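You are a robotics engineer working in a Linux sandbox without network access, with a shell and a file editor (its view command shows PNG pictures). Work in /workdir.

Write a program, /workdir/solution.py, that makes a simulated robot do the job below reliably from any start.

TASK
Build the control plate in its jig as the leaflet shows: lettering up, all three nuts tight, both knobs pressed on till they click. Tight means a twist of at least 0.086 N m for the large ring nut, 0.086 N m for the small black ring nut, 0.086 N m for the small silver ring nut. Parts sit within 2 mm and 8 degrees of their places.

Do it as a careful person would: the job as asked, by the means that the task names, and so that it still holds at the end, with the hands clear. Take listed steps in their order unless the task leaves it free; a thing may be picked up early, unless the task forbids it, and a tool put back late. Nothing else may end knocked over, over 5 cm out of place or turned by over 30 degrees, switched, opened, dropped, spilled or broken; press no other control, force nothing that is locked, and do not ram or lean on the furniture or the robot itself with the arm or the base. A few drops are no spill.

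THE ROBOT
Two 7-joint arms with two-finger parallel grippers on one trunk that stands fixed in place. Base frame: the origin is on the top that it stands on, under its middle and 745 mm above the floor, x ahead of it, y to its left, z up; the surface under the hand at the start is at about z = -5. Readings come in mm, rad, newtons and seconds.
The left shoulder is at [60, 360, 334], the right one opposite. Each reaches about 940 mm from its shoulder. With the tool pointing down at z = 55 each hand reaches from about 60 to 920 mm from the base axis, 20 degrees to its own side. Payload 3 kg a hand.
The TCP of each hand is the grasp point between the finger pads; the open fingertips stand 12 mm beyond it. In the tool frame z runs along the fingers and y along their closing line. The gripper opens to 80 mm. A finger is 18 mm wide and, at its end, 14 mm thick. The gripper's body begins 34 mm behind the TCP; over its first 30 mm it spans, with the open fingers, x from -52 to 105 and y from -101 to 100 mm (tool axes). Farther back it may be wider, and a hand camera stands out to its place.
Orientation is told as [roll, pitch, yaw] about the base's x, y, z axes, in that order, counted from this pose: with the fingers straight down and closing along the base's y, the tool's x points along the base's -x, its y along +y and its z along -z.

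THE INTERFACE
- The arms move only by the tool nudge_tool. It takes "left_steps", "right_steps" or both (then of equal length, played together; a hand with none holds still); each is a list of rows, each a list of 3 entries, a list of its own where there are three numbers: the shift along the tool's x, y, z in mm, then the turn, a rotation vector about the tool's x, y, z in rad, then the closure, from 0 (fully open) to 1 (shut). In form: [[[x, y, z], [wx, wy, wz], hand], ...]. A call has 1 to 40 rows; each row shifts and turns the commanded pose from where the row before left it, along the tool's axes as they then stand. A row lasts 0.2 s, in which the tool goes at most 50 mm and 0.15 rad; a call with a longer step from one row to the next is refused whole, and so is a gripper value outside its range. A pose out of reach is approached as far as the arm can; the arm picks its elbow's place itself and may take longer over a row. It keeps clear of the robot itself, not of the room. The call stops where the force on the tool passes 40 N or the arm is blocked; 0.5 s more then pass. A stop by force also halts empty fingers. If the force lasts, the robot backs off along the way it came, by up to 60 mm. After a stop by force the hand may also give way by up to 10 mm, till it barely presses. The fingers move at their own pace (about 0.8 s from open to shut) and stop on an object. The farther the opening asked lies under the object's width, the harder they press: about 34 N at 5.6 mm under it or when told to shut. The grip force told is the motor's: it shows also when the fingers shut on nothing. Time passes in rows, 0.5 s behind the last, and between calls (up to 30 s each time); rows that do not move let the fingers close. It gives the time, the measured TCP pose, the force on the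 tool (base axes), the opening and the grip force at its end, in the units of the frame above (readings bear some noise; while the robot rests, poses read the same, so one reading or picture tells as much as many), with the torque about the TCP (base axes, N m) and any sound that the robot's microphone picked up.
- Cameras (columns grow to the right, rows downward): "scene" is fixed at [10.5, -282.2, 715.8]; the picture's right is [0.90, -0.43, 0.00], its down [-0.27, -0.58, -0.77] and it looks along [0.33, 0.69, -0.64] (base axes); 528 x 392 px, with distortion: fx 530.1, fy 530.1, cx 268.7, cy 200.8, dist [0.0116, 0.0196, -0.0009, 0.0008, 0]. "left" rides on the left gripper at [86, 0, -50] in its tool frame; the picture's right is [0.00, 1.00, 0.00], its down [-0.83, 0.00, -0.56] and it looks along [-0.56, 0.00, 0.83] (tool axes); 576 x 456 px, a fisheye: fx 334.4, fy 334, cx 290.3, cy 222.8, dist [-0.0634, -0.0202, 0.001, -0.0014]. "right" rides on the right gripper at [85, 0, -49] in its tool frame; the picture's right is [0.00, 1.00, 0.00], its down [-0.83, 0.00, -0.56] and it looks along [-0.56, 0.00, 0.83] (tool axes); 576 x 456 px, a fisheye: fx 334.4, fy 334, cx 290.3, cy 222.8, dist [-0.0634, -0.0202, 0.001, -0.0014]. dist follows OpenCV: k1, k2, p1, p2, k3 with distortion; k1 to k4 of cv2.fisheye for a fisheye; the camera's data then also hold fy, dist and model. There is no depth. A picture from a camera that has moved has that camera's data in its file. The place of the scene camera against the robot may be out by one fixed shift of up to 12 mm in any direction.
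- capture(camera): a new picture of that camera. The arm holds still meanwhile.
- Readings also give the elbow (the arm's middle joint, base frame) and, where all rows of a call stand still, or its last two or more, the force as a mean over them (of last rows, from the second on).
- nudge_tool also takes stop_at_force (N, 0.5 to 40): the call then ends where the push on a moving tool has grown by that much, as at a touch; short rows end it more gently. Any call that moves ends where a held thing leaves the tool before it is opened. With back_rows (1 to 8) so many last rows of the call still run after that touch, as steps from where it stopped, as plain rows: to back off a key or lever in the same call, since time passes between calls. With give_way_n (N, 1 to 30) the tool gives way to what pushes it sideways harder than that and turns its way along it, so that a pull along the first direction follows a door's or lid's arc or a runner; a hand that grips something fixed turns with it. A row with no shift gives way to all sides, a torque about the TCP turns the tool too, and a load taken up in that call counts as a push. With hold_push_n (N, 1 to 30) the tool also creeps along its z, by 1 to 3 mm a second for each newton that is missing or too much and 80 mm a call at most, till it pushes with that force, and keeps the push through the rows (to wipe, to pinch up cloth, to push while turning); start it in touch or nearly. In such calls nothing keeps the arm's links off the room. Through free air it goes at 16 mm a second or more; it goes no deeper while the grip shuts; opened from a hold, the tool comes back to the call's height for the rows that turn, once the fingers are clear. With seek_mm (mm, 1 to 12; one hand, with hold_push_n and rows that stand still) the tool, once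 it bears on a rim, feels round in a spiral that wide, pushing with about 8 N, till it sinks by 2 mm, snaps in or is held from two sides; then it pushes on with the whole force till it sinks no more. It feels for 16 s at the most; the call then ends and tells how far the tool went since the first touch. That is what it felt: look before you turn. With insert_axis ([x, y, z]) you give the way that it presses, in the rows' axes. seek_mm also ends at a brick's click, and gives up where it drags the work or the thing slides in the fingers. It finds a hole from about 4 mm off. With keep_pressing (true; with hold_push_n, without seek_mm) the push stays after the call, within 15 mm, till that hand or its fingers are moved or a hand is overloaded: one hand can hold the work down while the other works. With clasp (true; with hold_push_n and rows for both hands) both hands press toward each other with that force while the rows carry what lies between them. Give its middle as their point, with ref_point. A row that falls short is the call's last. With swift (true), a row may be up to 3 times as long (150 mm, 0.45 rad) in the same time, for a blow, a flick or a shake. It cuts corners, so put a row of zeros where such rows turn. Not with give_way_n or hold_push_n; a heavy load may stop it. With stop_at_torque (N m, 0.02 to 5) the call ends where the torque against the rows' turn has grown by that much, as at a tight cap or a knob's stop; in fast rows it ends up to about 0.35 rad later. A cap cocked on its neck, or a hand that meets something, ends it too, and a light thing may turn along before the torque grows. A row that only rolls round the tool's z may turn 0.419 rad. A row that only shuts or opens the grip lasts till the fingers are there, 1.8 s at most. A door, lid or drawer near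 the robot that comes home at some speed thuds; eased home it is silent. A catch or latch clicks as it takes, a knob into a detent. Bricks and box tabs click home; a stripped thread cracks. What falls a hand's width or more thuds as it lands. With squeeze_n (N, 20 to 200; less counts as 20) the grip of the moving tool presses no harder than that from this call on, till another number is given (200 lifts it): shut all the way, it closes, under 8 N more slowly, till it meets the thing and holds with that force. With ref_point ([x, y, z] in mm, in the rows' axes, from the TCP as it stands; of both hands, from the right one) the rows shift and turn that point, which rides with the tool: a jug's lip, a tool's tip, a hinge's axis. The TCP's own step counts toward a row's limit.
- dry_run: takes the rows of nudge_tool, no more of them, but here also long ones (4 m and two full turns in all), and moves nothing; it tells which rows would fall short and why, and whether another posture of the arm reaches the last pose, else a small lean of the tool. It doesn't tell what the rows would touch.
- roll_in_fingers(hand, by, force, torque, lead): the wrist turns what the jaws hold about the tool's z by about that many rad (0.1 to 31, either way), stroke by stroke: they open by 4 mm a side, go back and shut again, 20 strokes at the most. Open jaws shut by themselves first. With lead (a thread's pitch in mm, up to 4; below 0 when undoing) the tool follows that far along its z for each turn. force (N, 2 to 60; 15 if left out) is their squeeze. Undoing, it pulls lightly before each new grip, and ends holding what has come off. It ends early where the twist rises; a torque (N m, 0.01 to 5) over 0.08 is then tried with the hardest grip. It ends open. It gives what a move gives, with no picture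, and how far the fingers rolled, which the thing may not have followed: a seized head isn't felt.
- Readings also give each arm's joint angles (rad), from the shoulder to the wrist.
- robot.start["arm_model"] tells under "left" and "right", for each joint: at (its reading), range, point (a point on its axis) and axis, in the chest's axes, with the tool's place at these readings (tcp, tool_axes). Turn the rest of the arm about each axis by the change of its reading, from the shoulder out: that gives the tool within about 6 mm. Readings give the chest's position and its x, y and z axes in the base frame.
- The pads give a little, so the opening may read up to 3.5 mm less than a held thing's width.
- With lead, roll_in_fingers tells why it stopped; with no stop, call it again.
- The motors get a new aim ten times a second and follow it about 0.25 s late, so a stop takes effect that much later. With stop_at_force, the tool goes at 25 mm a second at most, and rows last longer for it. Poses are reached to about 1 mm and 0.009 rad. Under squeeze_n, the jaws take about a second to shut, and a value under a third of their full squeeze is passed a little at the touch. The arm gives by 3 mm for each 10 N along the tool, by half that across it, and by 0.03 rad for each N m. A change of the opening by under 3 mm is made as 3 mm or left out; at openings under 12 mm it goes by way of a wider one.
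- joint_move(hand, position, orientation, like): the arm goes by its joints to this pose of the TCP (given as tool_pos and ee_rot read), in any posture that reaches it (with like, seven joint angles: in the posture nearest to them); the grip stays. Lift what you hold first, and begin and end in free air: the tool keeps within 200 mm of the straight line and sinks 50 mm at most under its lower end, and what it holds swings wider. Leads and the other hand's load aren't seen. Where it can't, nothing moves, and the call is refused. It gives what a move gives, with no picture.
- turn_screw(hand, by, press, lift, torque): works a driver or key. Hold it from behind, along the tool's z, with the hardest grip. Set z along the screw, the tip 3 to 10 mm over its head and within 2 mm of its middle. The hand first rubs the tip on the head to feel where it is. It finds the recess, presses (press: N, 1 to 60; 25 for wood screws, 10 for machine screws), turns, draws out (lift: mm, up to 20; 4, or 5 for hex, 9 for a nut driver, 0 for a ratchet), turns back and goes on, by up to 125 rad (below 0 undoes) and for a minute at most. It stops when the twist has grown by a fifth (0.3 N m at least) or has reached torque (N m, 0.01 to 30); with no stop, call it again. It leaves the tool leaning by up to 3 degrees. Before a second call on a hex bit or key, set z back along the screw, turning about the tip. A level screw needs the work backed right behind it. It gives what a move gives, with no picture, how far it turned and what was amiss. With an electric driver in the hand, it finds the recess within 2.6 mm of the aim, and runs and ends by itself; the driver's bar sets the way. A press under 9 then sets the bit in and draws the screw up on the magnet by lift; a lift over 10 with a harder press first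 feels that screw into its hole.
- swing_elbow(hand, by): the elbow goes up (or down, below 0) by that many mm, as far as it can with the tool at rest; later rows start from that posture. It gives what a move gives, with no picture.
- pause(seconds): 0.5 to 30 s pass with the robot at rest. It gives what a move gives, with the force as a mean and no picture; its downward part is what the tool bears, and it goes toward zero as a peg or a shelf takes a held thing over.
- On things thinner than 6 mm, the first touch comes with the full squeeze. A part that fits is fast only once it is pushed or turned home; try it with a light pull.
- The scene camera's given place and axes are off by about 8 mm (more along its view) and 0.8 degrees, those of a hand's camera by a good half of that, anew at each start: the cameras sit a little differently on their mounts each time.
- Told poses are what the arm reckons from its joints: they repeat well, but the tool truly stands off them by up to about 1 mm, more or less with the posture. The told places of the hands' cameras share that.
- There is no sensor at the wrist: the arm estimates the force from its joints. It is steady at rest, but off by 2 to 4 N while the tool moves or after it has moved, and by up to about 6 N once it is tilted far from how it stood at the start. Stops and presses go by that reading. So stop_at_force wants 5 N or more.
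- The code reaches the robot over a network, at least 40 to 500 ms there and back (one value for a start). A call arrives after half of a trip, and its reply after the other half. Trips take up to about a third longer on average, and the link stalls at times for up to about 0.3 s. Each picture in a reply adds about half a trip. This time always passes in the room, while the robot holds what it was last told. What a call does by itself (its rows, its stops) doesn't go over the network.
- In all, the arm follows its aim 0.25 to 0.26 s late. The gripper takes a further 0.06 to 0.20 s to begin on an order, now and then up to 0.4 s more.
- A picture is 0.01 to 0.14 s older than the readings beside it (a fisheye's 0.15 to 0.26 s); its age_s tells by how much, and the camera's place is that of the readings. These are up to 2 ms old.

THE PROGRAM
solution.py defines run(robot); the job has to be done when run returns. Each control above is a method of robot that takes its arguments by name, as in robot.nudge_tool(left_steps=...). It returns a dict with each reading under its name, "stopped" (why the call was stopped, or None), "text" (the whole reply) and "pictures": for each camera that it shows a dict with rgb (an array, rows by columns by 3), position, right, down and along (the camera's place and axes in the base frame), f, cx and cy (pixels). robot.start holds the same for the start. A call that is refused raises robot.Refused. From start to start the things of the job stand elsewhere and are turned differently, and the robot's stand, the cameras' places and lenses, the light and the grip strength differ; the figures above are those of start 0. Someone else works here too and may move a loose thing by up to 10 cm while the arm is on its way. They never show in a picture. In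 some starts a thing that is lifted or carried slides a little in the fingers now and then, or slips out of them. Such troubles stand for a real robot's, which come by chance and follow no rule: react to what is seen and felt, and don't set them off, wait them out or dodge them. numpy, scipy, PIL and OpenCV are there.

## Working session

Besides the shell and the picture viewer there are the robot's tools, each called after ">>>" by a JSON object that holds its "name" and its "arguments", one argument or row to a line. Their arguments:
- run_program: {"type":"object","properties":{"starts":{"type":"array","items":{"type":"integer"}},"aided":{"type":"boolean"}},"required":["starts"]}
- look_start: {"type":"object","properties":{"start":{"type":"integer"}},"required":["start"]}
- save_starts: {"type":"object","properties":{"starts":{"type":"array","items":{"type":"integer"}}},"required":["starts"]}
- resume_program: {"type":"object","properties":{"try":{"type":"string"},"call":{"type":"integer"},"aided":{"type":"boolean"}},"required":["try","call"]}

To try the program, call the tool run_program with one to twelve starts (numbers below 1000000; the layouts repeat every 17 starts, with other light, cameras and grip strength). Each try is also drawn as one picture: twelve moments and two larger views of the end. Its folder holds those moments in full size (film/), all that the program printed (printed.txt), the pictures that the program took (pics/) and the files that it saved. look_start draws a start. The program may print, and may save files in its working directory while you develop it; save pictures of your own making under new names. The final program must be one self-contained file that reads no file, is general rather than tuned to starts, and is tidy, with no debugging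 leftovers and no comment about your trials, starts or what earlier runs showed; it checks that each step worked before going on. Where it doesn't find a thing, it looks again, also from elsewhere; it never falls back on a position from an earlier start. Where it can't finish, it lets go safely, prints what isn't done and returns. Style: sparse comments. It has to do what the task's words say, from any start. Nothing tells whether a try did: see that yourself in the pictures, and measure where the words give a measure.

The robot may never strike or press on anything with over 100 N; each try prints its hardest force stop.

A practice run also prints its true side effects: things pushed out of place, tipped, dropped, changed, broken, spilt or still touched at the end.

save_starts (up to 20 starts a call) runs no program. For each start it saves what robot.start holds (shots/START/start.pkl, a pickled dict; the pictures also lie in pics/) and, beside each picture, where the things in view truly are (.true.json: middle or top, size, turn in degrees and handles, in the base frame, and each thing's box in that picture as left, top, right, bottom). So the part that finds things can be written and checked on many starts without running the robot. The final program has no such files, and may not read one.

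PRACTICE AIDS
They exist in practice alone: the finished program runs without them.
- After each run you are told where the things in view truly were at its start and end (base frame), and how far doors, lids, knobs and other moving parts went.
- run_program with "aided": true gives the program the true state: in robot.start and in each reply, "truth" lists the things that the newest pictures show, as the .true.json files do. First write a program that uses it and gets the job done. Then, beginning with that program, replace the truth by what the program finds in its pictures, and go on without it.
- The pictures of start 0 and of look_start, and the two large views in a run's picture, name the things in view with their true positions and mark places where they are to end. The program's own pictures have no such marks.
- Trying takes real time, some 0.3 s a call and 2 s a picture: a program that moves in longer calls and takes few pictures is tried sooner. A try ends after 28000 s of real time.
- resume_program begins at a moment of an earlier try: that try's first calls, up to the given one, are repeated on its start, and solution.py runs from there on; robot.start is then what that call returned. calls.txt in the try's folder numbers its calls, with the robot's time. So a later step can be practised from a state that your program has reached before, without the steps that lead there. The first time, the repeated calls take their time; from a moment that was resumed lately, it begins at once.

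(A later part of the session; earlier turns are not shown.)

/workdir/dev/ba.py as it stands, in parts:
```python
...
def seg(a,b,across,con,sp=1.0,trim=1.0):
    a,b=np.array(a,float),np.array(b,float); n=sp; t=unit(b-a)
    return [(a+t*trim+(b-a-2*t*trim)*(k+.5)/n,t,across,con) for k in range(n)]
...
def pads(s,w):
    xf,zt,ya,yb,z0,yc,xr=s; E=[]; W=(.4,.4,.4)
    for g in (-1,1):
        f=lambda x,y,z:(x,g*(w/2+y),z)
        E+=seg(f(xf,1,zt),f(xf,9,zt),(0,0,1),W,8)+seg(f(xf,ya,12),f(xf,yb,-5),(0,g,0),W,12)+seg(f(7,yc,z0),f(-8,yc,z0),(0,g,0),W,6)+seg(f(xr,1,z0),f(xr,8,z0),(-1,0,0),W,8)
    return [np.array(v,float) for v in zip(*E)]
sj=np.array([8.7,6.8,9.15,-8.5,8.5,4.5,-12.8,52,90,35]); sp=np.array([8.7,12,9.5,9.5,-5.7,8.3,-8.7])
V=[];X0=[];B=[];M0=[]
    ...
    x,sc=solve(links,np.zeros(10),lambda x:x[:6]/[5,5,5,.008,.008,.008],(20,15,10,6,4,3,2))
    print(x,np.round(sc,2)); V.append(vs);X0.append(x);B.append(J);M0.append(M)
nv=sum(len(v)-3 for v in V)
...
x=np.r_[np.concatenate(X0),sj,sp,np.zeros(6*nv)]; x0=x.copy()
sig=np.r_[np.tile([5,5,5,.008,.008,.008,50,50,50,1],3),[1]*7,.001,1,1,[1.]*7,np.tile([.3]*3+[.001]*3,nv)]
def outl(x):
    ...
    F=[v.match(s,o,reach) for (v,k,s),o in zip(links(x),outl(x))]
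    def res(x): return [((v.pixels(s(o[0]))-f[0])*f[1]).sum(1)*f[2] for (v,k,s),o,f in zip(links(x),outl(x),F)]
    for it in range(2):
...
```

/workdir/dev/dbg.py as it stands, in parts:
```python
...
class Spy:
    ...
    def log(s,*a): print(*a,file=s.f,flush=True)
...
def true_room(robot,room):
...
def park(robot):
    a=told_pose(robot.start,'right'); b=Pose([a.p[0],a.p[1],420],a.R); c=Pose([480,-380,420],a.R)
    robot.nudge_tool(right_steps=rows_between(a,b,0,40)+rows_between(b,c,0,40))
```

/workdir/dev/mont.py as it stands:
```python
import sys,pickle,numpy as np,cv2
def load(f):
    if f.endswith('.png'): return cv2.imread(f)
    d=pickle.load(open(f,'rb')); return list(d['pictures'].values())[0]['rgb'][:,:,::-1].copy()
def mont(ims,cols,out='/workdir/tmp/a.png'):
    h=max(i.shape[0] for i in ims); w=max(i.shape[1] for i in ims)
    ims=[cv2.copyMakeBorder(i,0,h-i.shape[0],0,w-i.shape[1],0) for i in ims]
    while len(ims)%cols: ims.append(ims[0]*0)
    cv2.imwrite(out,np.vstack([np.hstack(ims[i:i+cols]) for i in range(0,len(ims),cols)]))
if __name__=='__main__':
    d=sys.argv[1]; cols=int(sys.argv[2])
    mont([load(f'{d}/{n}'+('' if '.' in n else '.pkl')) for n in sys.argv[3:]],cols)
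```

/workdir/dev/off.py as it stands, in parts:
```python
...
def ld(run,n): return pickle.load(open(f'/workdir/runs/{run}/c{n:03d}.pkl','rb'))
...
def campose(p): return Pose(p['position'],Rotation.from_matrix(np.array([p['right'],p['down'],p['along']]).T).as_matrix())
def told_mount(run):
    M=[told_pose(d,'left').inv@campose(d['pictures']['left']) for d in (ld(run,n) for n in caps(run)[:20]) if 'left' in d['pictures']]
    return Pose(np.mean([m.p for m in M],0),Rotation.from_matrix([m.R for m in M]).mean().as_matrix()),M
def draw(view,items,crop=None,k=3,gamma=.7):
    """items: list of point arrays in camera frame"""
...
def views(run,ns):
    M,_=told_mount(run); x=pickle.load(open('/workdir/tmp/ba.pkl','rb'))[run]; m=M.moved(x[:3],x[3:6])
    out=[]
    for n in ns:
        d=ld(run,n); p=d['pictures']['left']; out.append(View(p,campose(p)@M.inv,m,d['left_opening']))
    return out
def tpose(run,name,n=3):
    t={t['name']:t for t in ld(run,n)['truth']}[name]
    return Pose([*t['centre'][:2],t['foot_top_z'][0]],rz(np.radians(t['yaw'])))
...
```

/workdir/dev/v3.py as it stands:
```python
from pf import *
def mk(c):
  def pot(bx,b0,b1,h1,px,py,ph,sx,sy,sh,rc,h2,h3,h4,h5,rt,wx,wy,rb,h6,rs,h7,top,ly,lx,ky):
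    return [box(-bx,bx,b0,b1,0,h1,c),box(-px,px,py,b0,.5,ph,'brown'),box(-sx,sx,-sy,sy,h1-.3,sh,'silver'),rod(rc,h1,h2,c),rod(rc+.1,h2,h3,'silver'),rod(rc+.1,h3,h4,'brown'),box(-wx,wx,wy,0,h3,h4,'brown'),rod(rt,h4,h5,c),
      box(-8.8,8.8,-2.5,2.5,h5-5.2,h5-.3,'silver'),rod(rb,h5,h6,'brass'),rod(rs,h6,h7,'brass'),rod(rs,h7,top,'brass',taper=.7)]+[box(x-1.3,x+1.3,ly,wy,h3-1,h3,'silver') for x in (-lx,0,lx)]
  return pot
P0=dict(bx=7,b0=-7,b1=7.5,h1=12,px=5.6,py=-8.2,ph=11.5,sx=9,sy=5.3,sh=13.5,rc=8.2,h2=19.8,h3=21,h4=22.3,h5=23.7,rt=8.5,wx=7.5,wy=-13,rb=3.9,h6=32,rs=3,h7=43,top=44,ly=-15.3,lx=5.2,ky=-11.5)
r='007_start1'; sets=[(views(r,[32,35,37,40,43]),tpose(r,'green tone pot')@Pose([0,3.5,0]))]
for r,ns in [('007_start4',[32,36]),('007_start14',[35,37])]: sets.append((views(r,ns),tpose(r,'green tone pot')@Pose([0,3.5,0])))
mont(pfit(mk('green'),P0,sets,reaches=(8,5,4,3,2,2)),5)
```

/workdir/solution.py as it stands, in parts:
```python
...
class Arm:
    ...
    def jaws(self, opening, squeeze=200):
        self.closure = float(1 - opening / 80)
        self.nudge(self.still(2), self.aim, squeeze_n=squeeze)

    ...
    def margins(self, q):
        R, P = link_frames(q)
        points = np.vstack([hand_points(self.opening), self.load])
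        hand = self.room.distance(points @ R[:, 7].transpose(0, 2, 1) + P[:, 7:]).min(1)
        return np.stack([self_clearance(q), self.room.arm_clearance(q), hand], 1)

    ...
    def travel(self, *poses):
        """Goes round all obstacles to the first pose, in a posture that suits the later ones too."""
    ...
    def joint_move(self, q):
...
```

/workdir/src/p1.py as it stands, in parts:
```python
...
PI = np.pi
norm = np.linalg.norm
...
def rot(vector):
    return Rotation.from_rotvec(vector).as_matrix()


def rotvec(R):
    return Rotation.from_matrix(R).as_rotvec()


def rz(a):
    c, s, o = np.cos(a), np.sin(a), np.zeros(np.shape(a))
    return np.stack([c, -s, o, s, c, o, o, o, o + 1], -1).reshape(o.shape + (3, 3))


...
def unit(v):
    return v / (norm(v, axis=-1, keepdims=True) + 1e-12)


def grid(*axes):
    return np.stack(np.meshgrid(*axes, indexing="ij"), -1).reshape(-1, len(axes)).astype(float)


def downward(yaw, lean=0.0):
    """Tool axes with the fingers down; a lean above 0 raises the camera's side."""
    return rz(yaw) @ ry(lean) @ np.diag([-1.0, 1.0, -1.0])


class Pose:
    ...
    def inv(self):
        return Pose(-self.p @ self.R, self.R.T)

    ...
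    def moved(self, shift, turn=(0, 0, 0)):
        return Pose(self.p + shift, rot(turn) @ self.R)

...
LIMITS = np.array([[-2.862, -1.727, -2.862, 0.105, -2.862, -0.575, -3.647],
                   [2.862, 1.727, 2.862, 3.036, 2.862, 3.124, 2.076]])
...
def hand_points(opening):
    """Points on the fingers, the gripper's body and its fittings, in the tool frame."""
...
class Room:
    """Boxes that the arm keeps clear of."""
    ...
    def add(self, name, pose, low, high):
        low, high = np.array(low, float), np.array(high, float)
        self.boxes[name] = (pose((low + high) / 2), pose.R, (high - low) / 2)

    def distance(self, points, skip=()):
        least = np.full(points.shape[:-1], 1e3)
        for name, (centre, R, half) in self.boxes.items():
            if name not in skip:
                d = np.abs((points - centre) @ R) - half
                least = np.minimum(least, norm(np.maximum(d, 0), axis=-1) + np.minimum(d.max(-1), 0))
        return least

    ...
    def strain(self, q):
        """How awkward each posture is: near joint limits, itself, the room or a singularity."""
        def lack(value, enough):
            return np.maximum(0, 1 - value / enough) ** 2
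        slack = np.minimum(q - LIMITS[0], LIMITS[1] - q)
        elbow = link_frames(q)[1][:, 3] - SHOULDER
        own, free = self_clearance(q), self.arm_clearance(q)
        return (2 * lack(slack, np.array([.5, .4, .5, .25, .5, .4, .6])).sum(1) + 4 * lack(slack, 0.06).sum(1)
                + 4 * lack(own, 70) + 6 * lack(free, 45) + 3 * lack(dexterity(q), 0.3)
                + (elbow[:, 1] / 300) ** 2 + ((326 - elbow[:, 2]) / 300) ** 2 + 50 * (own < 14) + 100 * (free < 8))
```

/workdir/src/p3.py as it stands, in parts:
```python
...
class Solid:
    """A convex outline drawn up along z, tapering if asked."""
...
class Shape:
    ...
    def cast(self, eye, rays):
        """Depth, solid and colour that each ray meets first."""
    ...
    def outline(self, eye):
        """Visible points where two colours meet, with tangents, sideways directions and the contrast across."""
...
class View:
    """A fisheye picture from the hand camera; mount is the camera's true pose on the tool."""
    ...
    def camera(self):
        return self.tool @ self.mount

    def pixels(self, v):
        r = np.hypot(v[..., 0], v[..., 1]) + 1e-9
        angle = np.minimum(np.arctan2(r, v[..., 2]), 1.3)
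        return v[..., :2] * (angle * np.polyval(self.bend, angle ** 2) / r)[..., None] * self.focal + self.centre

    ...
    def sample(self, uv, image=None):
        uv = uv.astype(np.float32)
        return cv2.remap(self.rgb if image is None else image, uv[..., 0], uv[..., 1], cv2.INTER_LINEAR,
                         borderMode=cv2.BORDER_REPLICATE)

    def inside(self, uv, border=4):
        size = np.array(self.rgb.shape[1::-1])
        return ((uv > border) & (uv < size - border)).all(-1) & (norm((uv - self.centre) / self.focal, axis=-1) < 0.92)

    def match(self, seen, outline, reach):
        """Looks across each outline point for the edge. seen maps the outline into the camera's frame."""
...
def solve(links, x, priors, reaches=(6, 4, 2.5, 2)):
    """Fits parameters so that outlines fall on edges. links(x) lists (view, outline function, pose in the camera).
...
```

View /workdir/tmp/a.png

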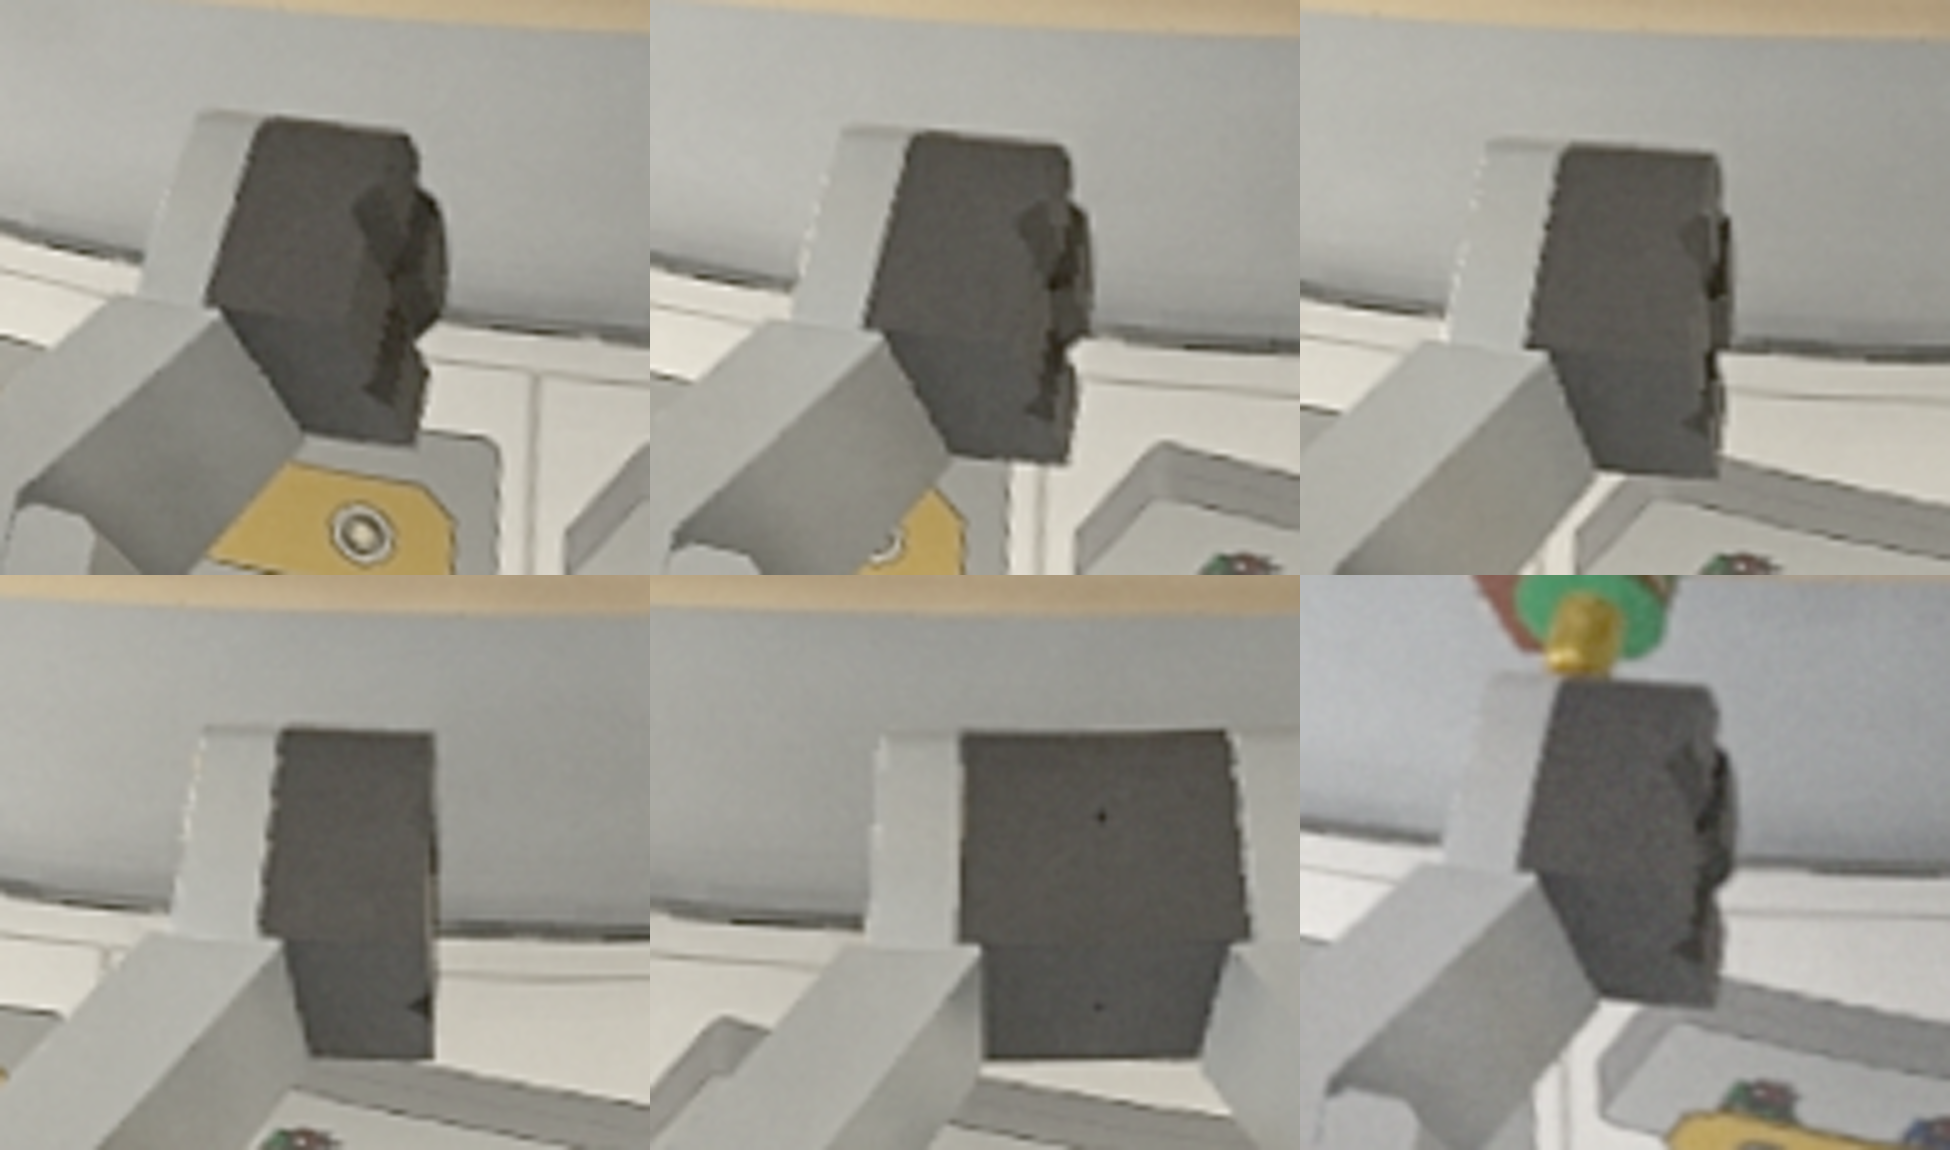

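```bash
cd /workdir/dev && python3 - <<'E'
s=open('ba.py').read()
s=s.replace("xf,zt,ya,yb,z0,yc,xr=s; E=[]","xf,zt,ya,yb,z0,yc,xr=s; xt=xf-1.6; E=[]").replace("seg(f(xf,1,zt),f(xf,9,zt)","seg(f(xt,1,zt),f(xt,9,zt)").replace("seg(f(xf,ya,12)","seg(f(xf,ya,9)")
s=s.replace("sp=np.array([8.7,12,9.5,9.5,-5.7,8.3,-8.7])","sp=np.array([8.7,11.3,9.25,9.4,-5.3,8.0,-8.7])")
s=s.replace("    print(x,np.round(sc,2)); V.append","""    G=grid(np.arange(-8,8.1,.4),np.arange(-8,8.1,.4),np.arange(-8,8.1,1))@np.array([[.53,0,.85],[0,1,0],[-.85,0,.53]]); tot=0
    for v in vs[-4:]:
        o=pads(sp,v.opening); L=np.log(v.rgb.mean(2)+8); to=o[0]-M.p; ac=unit(np.cross(to,o[1])); ac*=np.sign((ac*o[2]).sum(1))[:,None]
        a,b=(v.sample(v.pixels((to+e*ac-G[:,None])@M.R),L) for e in (.6,-.6)); tot=tot+np.tanh((a-b)*2).mean(1)
    g=G[tot.argmax()]; print('pads',g,tot.max()/4,x[:3])
    def links(x):
        m=M.moved(x[:3],x[3:6]); j=J.moved(x[6:9],[0,0,x[9]])
        return [(v,lambda v,s:pads(sp,v.opening),m.inv) for v in vs]
    y,s2=solve(links,np.r_[g,np.zeros(7)],lambda x:x/[5,5,5,.008,.008,.008,1,1,1,1],(4,3,2)); print(y,np.round(s2,2))
    PF.append([v.match(M.moved(y[:3],y[3:6]).inv,pads(sp,v.opening),3) for v in vs])
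    print(x,np.round(sc,2)); V.append""").replace("V=[];X0","PF=[];V=[];X0")
s=s.replace("    def res(x): return [((v.pixels(s(o[0]))","""    if reach==6:
        it=iter(sum(PF,[])); F=[next(it) if l[1]=='p' else f for l,f in zip(links(x),F)]
    def res(x): return [((v.pixels(s(o[0]))""")
open('ba.py','w').write(s)
E
python3 ba.py; python3 v3.py
```

```text
007_start1 [ 86.493  -0.681 -51.244] [0.154 0.143 0.127] [0.001 0.001 0.001]
pads [ 4.462  2.8   -2.31 ] 0.9659248 [ 5.255  3.04  -0.255]
[ 5.264  2.483 -0.783 -0.005 -0.015  0.001  0.     0.     0.     0.   ] [0.97 0.97 0.96 0.97 0.95 0.94 0.96]
[ 5.255  3.04  -0.255 -0.005 -0.013  0.008  0.185 -0.554 -2.264 -0.002] [0.81 0.71 0.74 0.8 ]
007_start4 [ 86.364  -0.559 -51.207] [0.173 0.201 0.169] [0.001 0.001 0.001]
pads [-3.184  1.6   -1.32 ] 0.96844506 [-2.327  2.2   -2.702]
[-2.271  1.021  0.009 -0.004 -0.016 -0.006  0.     0.     0.     0.   ] [0.92 0.97 0.96 0.95 0.96 0.95 0.96 0.93 0.96]
[-2.327  2.2   -2.702 -0.002 -0.004  0.004  0.038 -0.137  0.202 -0.008] [0.75 0.7  0.81 0.6  0.63 0.78]
007_start14 [ 86.543  -0.532 -51.152] [0.204 0.175 0.193] [0.001 0.001 0.001]
pads [ 5.096 -4.8    0.6  ] 0.96634364 [ 4.979 -5.71  -2.592]
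[ 5.31  -4.989  1.994  0.007 -0.014 -0.004  0.     0.     0.     0.   ] [0.97 0.94 0.94 0.92 0.97 0.95 0.96 0.97]
[ 4.979 -5.71  -2.592 -0.003 -0.001  0.006  2.373 -0.416  1.983 -0.019] [0.81 0.75 0.44 0.72 0.54]
[[ 5.195  2.514 -1.881 -0.005 -0.011  0.002  0.121 -0.452 -0.497  0.005]
 [-2.889  0.964 -1.968 -0.005 -0.002 -0.006 -0.052 -0.129 -0.253  0.001]
 [ 4.938 -5.064  0.242  0.006 -0.003 -0.004  1.784 -0.216 -0.051 -0.007]]
[  8.917   6.935   9.316  -8.943   8.902   4.835 -13.008  52.     89.733  34.696] [ 8.867 10.505  9.275  9.352 -6.213  7.957 -7.878]
[[-0.503 -0.027  0.362  0.072  0.756 -0.073]
 [-0.039  0.004  0.054 -0.474  0.013 -0.654]
 [ 0.143 -0.434 -0.095 -0.847 -0.19   0.475]
 [ 0.399  0.457 -0.321 -0.1   -0.378  0.056]
 [-0.003 -0.229  0.3   -0.37   0.244  0.769]
 [-0.426  0.339 -0.21   0.644  0.368 -0.067]
 [-0.044 -0.309  0.144 -0.517  0.095  0.469]
 [ 0.137  0.28  -0.344 -0.791 -0.72  -0.341]
 [ 0.45  -0.304  0.082 -0.23  -0.435  0.529]
 [-0.114  0.223  0.027  0.294  0.017 -1.706]
 [ 0.757  0.059 -0.358 -0.161 -0.891 -0.273]
 [ 0.532 -0.029 -0.181 -0.352 -0.434 -0.577]
 [-0.452 -1.393  0.282 -1.59   0.472  1.045]
 [-0.579  0.212  0.078 -0.493  0.569  0.661]
 [-0.259  1.151  0.179  1.754  0.212 -1.318]]
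[('j', 0.17), ('j', 0.23), ('j', 0.28), ('j', 0.25), ('p', 0.11), ('p', 0.11), ('p', 0.14), ('p', 0.23), ('p', 0.16), ('p', 0.26), ('p', 0.18), ('j', 0.16), ('j', 0.22), ('j', 0.24), ('j', 0.38), ('j', 0.15), ('j', 0.24), ('p', 0.12), ('p', 0.12), ('p', 0.11), ('p', 0.13), ('p', 0.14), ('p', 0.12), ('p', 0.21), ('p', 0.2), ('p', 0.21), ('j', 0.2), ('j', 0.2), ('j', 0.28), ('j', 0.2), ('j', 0.29), ('p', 0.15), ('p', 0.18), ('p', 0.16), ('p', 0.38), ('p', 0.19), ('p', 0.23), ('p', 0.23), ('p', 0.13)]
{'bx': 6.92, 'b0': -7.11, 'b1': 8.03, 'h1': 13.29, 'px': 5.92, 'py': -8.55, 'ph': 11.57, 'sx': 9.31, 'sy': 4.93, 'sh': 13.8, 'rc': 8.52, 'h2': 20.84, 'h3': 21.95, 'h4': 23.28, 'h5': 24.62, 'rt': 8.7, 'wx': 7.89, 'wy': -12.9, 'rb': 3.92, 'h6': 33.08, 'rs': 2.98, 'h7': 43.26, 'top': 44.15, 'ly': -15.0, 'lx': 5.52, 'ky': -11.5}
[[-0.411 -0.031  0.135  0.007]
 [-0.739 -0.721  0.392  0.014]
 [ 0.077  0.263 -0.321 -0.056]]
[[-0.091 -0.265 -0.119]
 [-0.059 -0.331  0.056]
 [ 0.123  0.225 -0.094]
 [-0.402 -0.061 -0.034]
 [ 0.436  0.432 -0.049]
 [ 0.182 -0.25  -0.473]
 [-0.169  0.263 -0.225]
 [-0.337 -0.224  0.26 ]
 [ 0.336  0.219  0.311]]
[0.34, 0.39, 0.34, 0.35, 0.47, 0.4, 0.45, 0.3, 0.21]
```

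```bash
cd /workdir/dev && sed -i 's/\[1.\]\*7,np.tile/[1,1,1,1,.01,1,1],np.tile/; s/9.4,-5.3,8.0,-8.7/9.4,-5.7,8.0,-8.7/' ba.py && python3 ba.py | sed -n 13,16p && cat > v5.py <<'E'
exec(open('v3.py').read().split("r='007")[0])
P0={'bx': 6.92, 'b0': -7.11, 'b1': 8.03, 'h1': 13.29, 'px': 5.92, 'py': -8.55, 'ph': 11.57, 'sx': 9.0, 'sy': 4.93, 'sh': 13.8, 'rc': 8.52, 'h2': 20.84, 'h3': 21.95, 'h4': 23.28, 'h5': 24.62, 'rt': 8.7, 'wx': 7.89, 'wy': -12.9, 'rb': 3.92, 'h6': 33.08, 'rs': 2.98, 'h7': 43.26, 'top': 44.15, 'ly': -15.0, 'lx': 5.52, 'ky': -11.5}
ims=[]
for r,name,c,ns in [('007_start14','green tone pot','green',[35,37]),('007_start14','blue volume pot','blue',[41,44]),('007_start1','green tone pot','green',[32,35,37,40,43]),('007_start4','green tone pot','green',[32,36])]:
    S=Shape(mk(c)(**P0)); P=tpose(r,name)@Pose([0,3.2,0])
    for v,n in zip(views(r,ns),ns):
        best=None
        for g in grid([-2,0,2],[-2,0,2]) if '14' in r else [[0,0]]:
            L=lambda x:[(v,lambda v,s:S.outline(s.inv.p),v.camera.inv@P.moved(x[:3],[0,0,x[3]]))]
            x,sc=solve(L,np.r_[g,0,0.],lambda x:x/[5,5,2,.1],(10,6,4,2))
            if best is None or sc[0]>best[1]: best=(x,sc[0])
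        print(r,n,best,ld(r,n)['left_joint angles']); s=L(best[0])[0][2]; ims.append(draw(v,[s(S.outline(s.inv.p)[0])],k=500))
mont(ims[:4],4)
E
python3 v5.py
```

```text
[[ 5.152  2.511 -1.387 -0.005 -0.011  0.002  0.095 -0.487 -0.945  0.005]
 [-2.946  0.967 -1.505 -0.005 -0.002 -0.006 -0.116 -0.15  -0.69   0.001]
 [ 4.894 -5.064  0.735  0.006 -0.003 -0.004  1.719 -0.247 -0.497 -0.007]]
[  8.917   6.933   9.316  -8.942   8.9     4.836 -13.006  52.     89.725  34.691] [ 8.817 10.964  9.273  9.35  -5.701  7.995 -8.036]
007_start14 35 (array([1.908, 0.264, 0.668, 0.011]), 0.7865915970349321) [2.375, -0.546, -1.969, 2.67, -1.164, 0.85, -3.143]
007_start14 37 (array([ 2.447, -1.512,  0.739,  0.008]), 0.8135987141313394) [1.23, 0.529, -0.761, 2.328, -2.381, -0.236, -3.163]
007_start14 41 (array([ 2.131, -1.295,  0.611,  0.005]), 0.8006358076185922) [-0.241, 0.278, 0.047, 2.655, 1.236, 0.283, -2.4]
007_start14 44 (array([ 2.363, -1.368,  0.658,  0.003]), 0.7904153869954152) [0.798, 0.665, -0.892, 2.532, 1.887, 0.335, -1.199]
007_start1 32 (array([-0.189,  0.568, -0.196,  0.002]), 0.7633963266928732) [-1.449, -0.658, 2.087, 2.738, 1.974, 0.333, -0.946]
007_start1 35 (array([-0.478,  0.842, -0.398,  0.007]), 0.8368720023997085) [-1.274, -0.73, 1.944, 2.887, 1.168, 0.536, 1.309]
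007_start1 37 (array([-0.79 , -0.011, -0.208,  0.011]), 0.8141252608741744) [0.044, 0.035, 0.26, 2.974, 0.358, 0.414, -2.958]
007_start1 40 (array([-0.036,  0.105, -0.303,  0.007]), 0.8260726570903728) [0.771, 0.161, -0.271, 2.8, 1.628, 0.262, -2.438]
007_start1 43 (array([-1.013, -0.195, -0.385,  0.009]), 0.7711251462517754) [0.138, 0.257, 0.405, 2.723, 2.628, -0.206, 1.267]
007_start4 32 (array([-0.586, -0.561,  0.465,  0.013]), 0.7736122610105265) [0.342, 0.476, -1.232, 2.908, 1.246, 0.73, -3.437]
007_start4 36 (array([-0.472, -0.961,  0.179,  0.012]), 0.7894131703875393) [-1.147, 0.119, -0.298, 2.953, -0.939, 0.305, -3.416]
```

View /workdir/tmp/a.png

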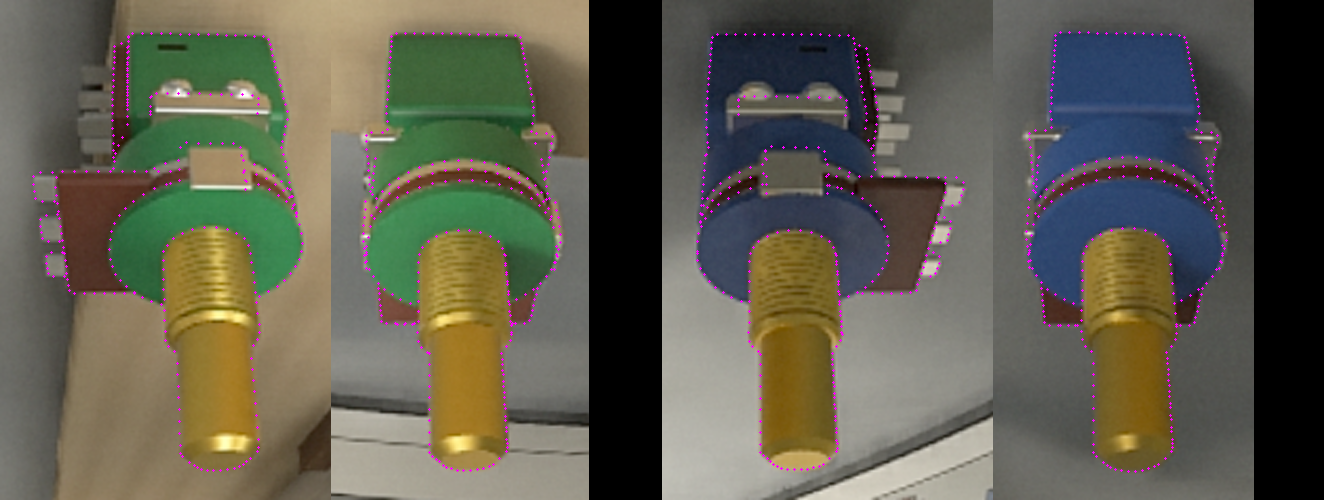

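```bash
cd /workdir/dev && cat > v6.py <<'E'
from off import *
ims=[]
for r,ns in [('007_start1',[50,53,57]),('007_start14',[48,52,55]),('007_start4',[43,46,50])]:
    for n in ns:
        im=ld(r,n)['pictures']['left']['rgb'][90:300,180:400,::-1]; ims.append(cv2.resize((255*(im/255.)**.7).astype('uint8'),None,fx=2,fy=2,interpolation=cv2.INTER_CUBIC))
from mont import load
for n in ('sw180','sw-90','sw0'): ims.append(cv2.resize(load(f'/workdir/runs/005_start0/{n}.pkl'),None,fx=.76,fy=.76))
mont(ims,3)
E
python3 v6.py
```

```text
(no output)
```

View /workdir/tmp/a.png

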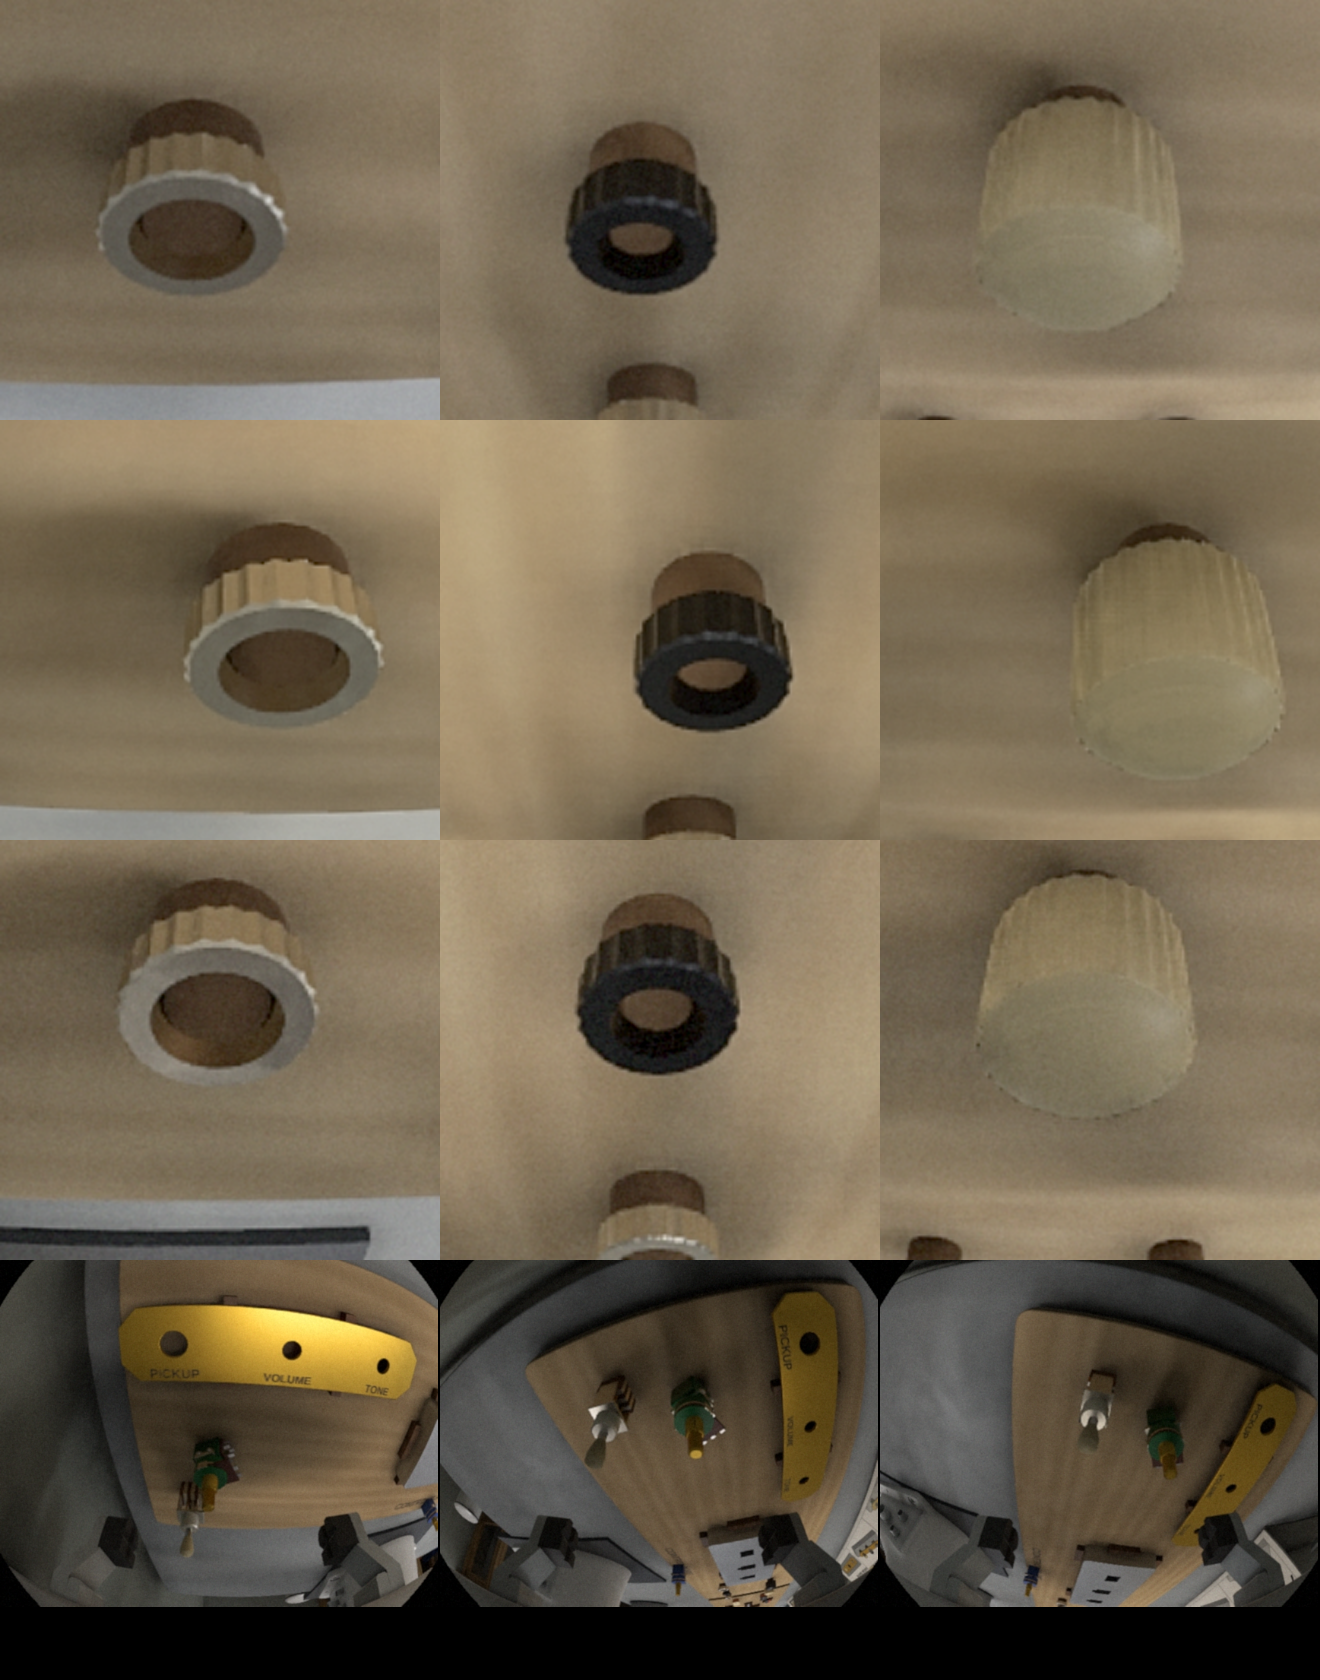

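```bash
cd /workdir && sed -i 's/50 \* (own < 14) + 100 \* (free < 8)/1e3 * ((own < 25) | (free < 8))/' src/p1.py && cat > src/p4.py <<'E'


# ---------------------------------------------------------------- the parts

PITCH, JIG_TOP, BOARD_DROP, POST = 52.0, 19.0, 14.0, 7.0


def rounded(x, y, radius, steps):
    return [((x - radius) * np.sign(np.cos(a + PI / 4)) + radius * np.cos(a + b),
             (y - radius) * np.sign(np.sin(a + PI / 4)) + radius * np.sin(a + b))
            for a in np.arange(4) * PI / 2 for b in np.linspace(0, PI / 2, steps)]


def jig_shape():
    pocket = (JIG_TOP, JIG_TOP + 0.01, "hole")
    return Shape([Solid(rounded(89.73, 34.7, 5, 4), JIG_TOP - 0.01, JIG_TOP, "silver"),
                  box(-PITCH - 8.92, -PITCH + 8.92, -6.94, 6.94, *pocket),
                  *[box(x - 9.32, x + 9.32, -8.92, 8.92, *pocket) for x in (0, PITCH)],
                  *[box(x - 4.83, x + 4.83, -13, 0, *pocket) for x in (0, PITCH)]], 2.0)


def pot_shape(colour):
    return Shape([box(-6.9, 6.9, -7.1, 8, 0, 13, colour), box(-5.9, 5.9, -8.5, -7.1, .5, 12, "brown"),
                  box(-9, 9, -4.95, 4.95, 12.5, 13.8, "silver"), rod(8.5, 13, 20.85, colour),
                  rod(8.6, 20.85, 21.95, "silver"), rod(8.6, 21.95, 23.3, "brown"),
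                  box(-7.9, 7.9, -12.9, 0, 21.95, 23.3, "brown"), rod(8.7, 23.3, 24.6, colour),
                  box(-8.8, 8.8, -2.5, 2.5, 19.4, 24.3, "silver"), rod(3.92, 24.6, 33.1, "brass"),
                  rod(2.98, 33.1, 43.25, "brass"), rod(2.98, 43.25, 44.15, "brass", taper=0.7)])


def finger_shape(opening):
    spans = [(9.5, 0, 15, -6.5, 12.3), (11.5, 7, 31, -35, -6)]
    return Shape([box(-x, x, *sorted([s * (opening / 2 + a), s * (opening / 2 + b)]), z0, z1, "black")
                  for s in (-1, 1) for x, a, b, z0, z1 in spans] + [box(-22, 22, -110, 110, -60, -33, "black")], 500)


def pad_outline(opening):
    """The edges of the dark finger pads, as the hand camera sees them."""
    edges = [((7.2, 1, 10.96), (7.2, 8.5, 10.96), (0, 0, 1)), ((8.8, 9.27, 9), (8.8, 9.35, -4.5), (0, 1, 0)),
             ((6, 8, -5.7), (-7, 8, -5.7), (0, 1, 0)), ((-8.05, 1.5, -5.7), (-8.05, 7, -5.7), (-1, 0, 0))]
    rows = [(np.add(point, [0, opening / 2, 0]) * side, unit(np.subtract(b, a)) * side, out * side, [0.4] * 3)
            for side in np.array([[1, 1, 1], [1, -1, 1]]) for a, b, out in edges for point in np.linspace(a, b, 8)]
    return [np.array(column, float) for column in zip(*rows)]


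JIG = jig_shape()


class Eye:
    """The left hand's camera."""

    def __init__(self, robot, arm):
        self.robot, self.arm = robot, arm
        self.mount = self.told_mount = arm.pose.inv @ self.told_camera(robot.capture(camera="left")["pictures"]["left"])

    @staticmethod
    def told_camera(picture):
        return Pose(picture["position"], rot(rotvec(np.array([picture[k] for k in ("right", "down", "along")]).T)))

    def look(self):
        picture = self.robot.capture(camera="left")["pictures"]["left"]
        return View(picture, self.told_camera(picture) @ self.told_mount.inv, self.mount, self.arm.opening)

    def find_pads(self, views):
        """The camera's shift on its mount, roughly, from where the pads show."""
        span = np.arange(-10, 10.1, 0.5)
        shifts = grid(span, span, span[::3]) @ np.array([[.53, 0, .85], [0, 1, 0], [-.85, 0, .53]])
        score = 0
        for view in views:
            points, tangents, out, _ = pad_outline(view.opening)
            to, light = points - self.told_mount.p, np.log(view.rgb.mean(2) + 8)
            across = unit(np.cross(to, tangents))
            across *= np.sign((across * out).sum(1))[:, None]
            a, b = (view.sample(view.pixels((to + e * across - shifts[:, None]) @ self.told_mount.R), light)
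                    for e in (0.6, -0.6))
            score = score + np.tanh(2 * (a - b)).mean(1)
        self.mount = self.told_mount.moved(shifts[score.argmax()])
        for view in views:
            view.mount = self.mount

    def calibrate(self, views, jigs):
        """Fits the mount to the pads and to the jig, which is level."""
        def links(x):
            mount = self.mount.moved(x[:3], x[3:6])
            return ([(view, lambda v, _: pad_outline(v.opening), mount.inv) for view in views] +
                    [(view, visible(JIG), (view.tool.moved(0, [y[4], y[5], 0]) @ mount).inv @ jig.moved(y[:3], [0, 0, y[3]]))
                     for view, jig, y in zip(views, jigs, x[6:].reshape(-1, 6))])
        spread = np.r_[[5] * 3, [0.02] * 3, [10, 10, 10, 0.1, 0.002, 0.002] * len(jigs)]
        x, scores = solve(links, np.zeros(len(spread)), lambda x: 0.4 * x / spread, (5, 3, 2, 2))
        self.mount = self.mount.moved(x[:3], x[3:6])
        for view in views:
            view.mount = self.mount
        return scores


def visible(shape, others=()):
    """An outline function that leaves out what the fingers and the other (shape, pose) pairs hide."""
    def outline(view, seen):
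        edge = shape.outline(seen.inv.p)
        to = seen(edge[0])
        keep = view.inside(view.pixels(to))
        for other, pose in [(finger_shape(view.opening), view.tool), *others]:
            back = pose.inv @ view.camera
            for side in (-0.8, 0.8):
                rays = unit(to + side * edge[2] @ seen.R.T) @ back.R.T
                keep &= other.cast(back.p, rays)[0] > norm(to, axis=1) + 0.5
        return [column[keep] for column in edge]
    return outline


def fit(view, shape, pose, spread, others=(), reaches=(6, 4, 2.5, 2)):
    """Refines a pose. spread tells how far it may shift and turn in base axes."""
    def links(x):
        return [(view, visible(shape, others), view.camera.inv @ pose.moved(x[:3], x[3:]))]
    x, (score,) = solve(links, np.zeros(6), lambda x: x / np.maximum(spread, 1e-6), reaches)
    return pose.moved(x[:3], x[3:]), score
E
cat >> dev/dbg.py <<'E'
def tp(robot,name):
    t=robot.T[name]; P=Pose([*t['centre'][:2],t['foot_top_z'][0]],rz(np.radians(t['yaw'])))
    return P@Pose([0,3.2,0]) if 'pot' in name else P
def aimed(tgt,yaw,lean,dist,off=.15):
    R=downward(yaw,lean); d=R@np.array([-np.sin(.594-off),0,np.cos(.594-off)])
    return Pose(np.array(tgt)-d*dist-R@[86,0,-50],R)
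LEVEL=[5,5,5,0,0,.1]
def setup(robot):
    robot=Spy(robot); room=Room(); arm=Arm(robot,room); eye=Eye(robot,arm); park(robot)
    room.add('all',Pose(),[-900,-900,-100],[900,900,100])
    arm.travel(Pose([400,330,340],downward(0,0.6))); v0=eye.look()
    del room.boxes['all']
    B=true_room(robot,room); y0=B.yaw+PI/2; V=[]
    for yaw,lean,dist,w in [(0,.6,170,40),(PI/2,.3,150,10)]:
        arm.travel(aimed(B([0,0,19]),y0+yaw,lean,dist)); arm.jaws(w); V.append(eye.look())
    eye.find_pads(V+[v0]); J=[fit(v,JIG,B,LEVEL,(),(12,8,5,3))[0] for v in V]
    print(np.round(eye.calibrate(V+[v0],J),2),eye.mount.p-eye.told_mount.p,rotvec(eye.mount.R@eye.told_mount.R.T))
    J,s=fit(V[1],JIG,J[1],LEVEL); print('jig',J.p-B.p,J.yaw-B.yaw,s)
    pickle.dump([(m.p,m.R) for m in (eye.told_mount,eye.mount,J)],open('cal.pkl','wb'))
    return robot,room,arm,eye,J
E
cat >> dev/off.py <<'E'
_views=views
def views(run,ns):
    f=f'/workdir/runs/{run}/cal.pkl'
    if not os.path.exists(f): return _views(run,ns)
    M,m=[Pose(*a) for a in pickle.load(open(f,'rb'))[:2]]; out=[]
    for n in ns:
        d=ld(run,n); p=d['pictures']['left']; out.append(View(p,campose(p)@M.inv,m,d['left_opening']))
    return out
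def jigof(run): return Pose(*pickle.load(open(f'/workdir/runs/{run}/cal.pkl','rb'))[2])
def raw(run,n,crop=(0,0,576,456),k=1,gamma=.7):
    im=list(ld(run,n)['pictures'].values())[0]['rgb'][crop[1]:crop[3],crop[0]:crop[2],::-1]
    return cv2.resize((255*(im/255.)**gamma).astype('uint8'),None,fx=k,fy=k,interpolation=cv2.INTER_CUBIC)
E
cat > dev/e6.py <<'E'
def run(robot):
    robot,room,arm,eye,B=setup(robot); y0=B.yaw+PI/2
    arm.jaws(50)
    # roll-only views for the axis
    P=Pose(B([0,0,60]),downward(y0+PI/2)); arm.travel(P,Pose(P.p,downward(y0+PI/2+1)),P,Pose(P.p,downward(y0+PI/2-1)))
    q0=arm.q.copy()
    for d in (0,-1.4,-.7,.7,1.4):
        q=q0.copy(); q[6]+=d
        if LIMITS[0,6]<q[6]<LIMITS[1,6] and (arm.margins(q[None])>[26,10,8]).all() and arm.joint_move(q): eye.look(); print('roll',robot.n,arm.q-q0)
    def view(name,tgt,yaw,lean,dist,off=.15):
        P=aimed(tgt,y0+np.radians(yaw),lean,dist,off); c=room.distance(P(hand_points(arm.opening))).min()
        if c<6: return print(name,yaw,'skip',c)
        try: arm.travel(P)
        except Trouble as e: return print(name,yaw,e)
        eye.look(); print(name,yaw,robot.n)
    S=tp(robot,'toggle switch')([0,0,26])
    for a in [(90,0,75,.1),(90,0,85,-.1),(90,0.2,75,.4),(135,-.2,70,.1),(45,-.2,70,.1),(20,-.3,70,.1),(160,-.3,70,.1)]: view('sw',S,*a)
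    S=tp(robot,'brass control plate').p
    for a in [(90,0,120,0),(90,.4,120,0)]: view('plate',S,*a)
    for n in ['black dome knob','small silver ring nut']:
        for a in [(90,-.3,62,.1),(180,-.3,62,.1),(90,0,80,.3)]: view(n,robot.T[n]['centre'],*a)
E
cat > b.sh <<'E'
cd /workdir; cat src/p?.py dev/dbg.py dev/$1.py > solution.py; python3 -m py_compile solution.py
E
sh b.sh e6
```

```text
(no output)
```

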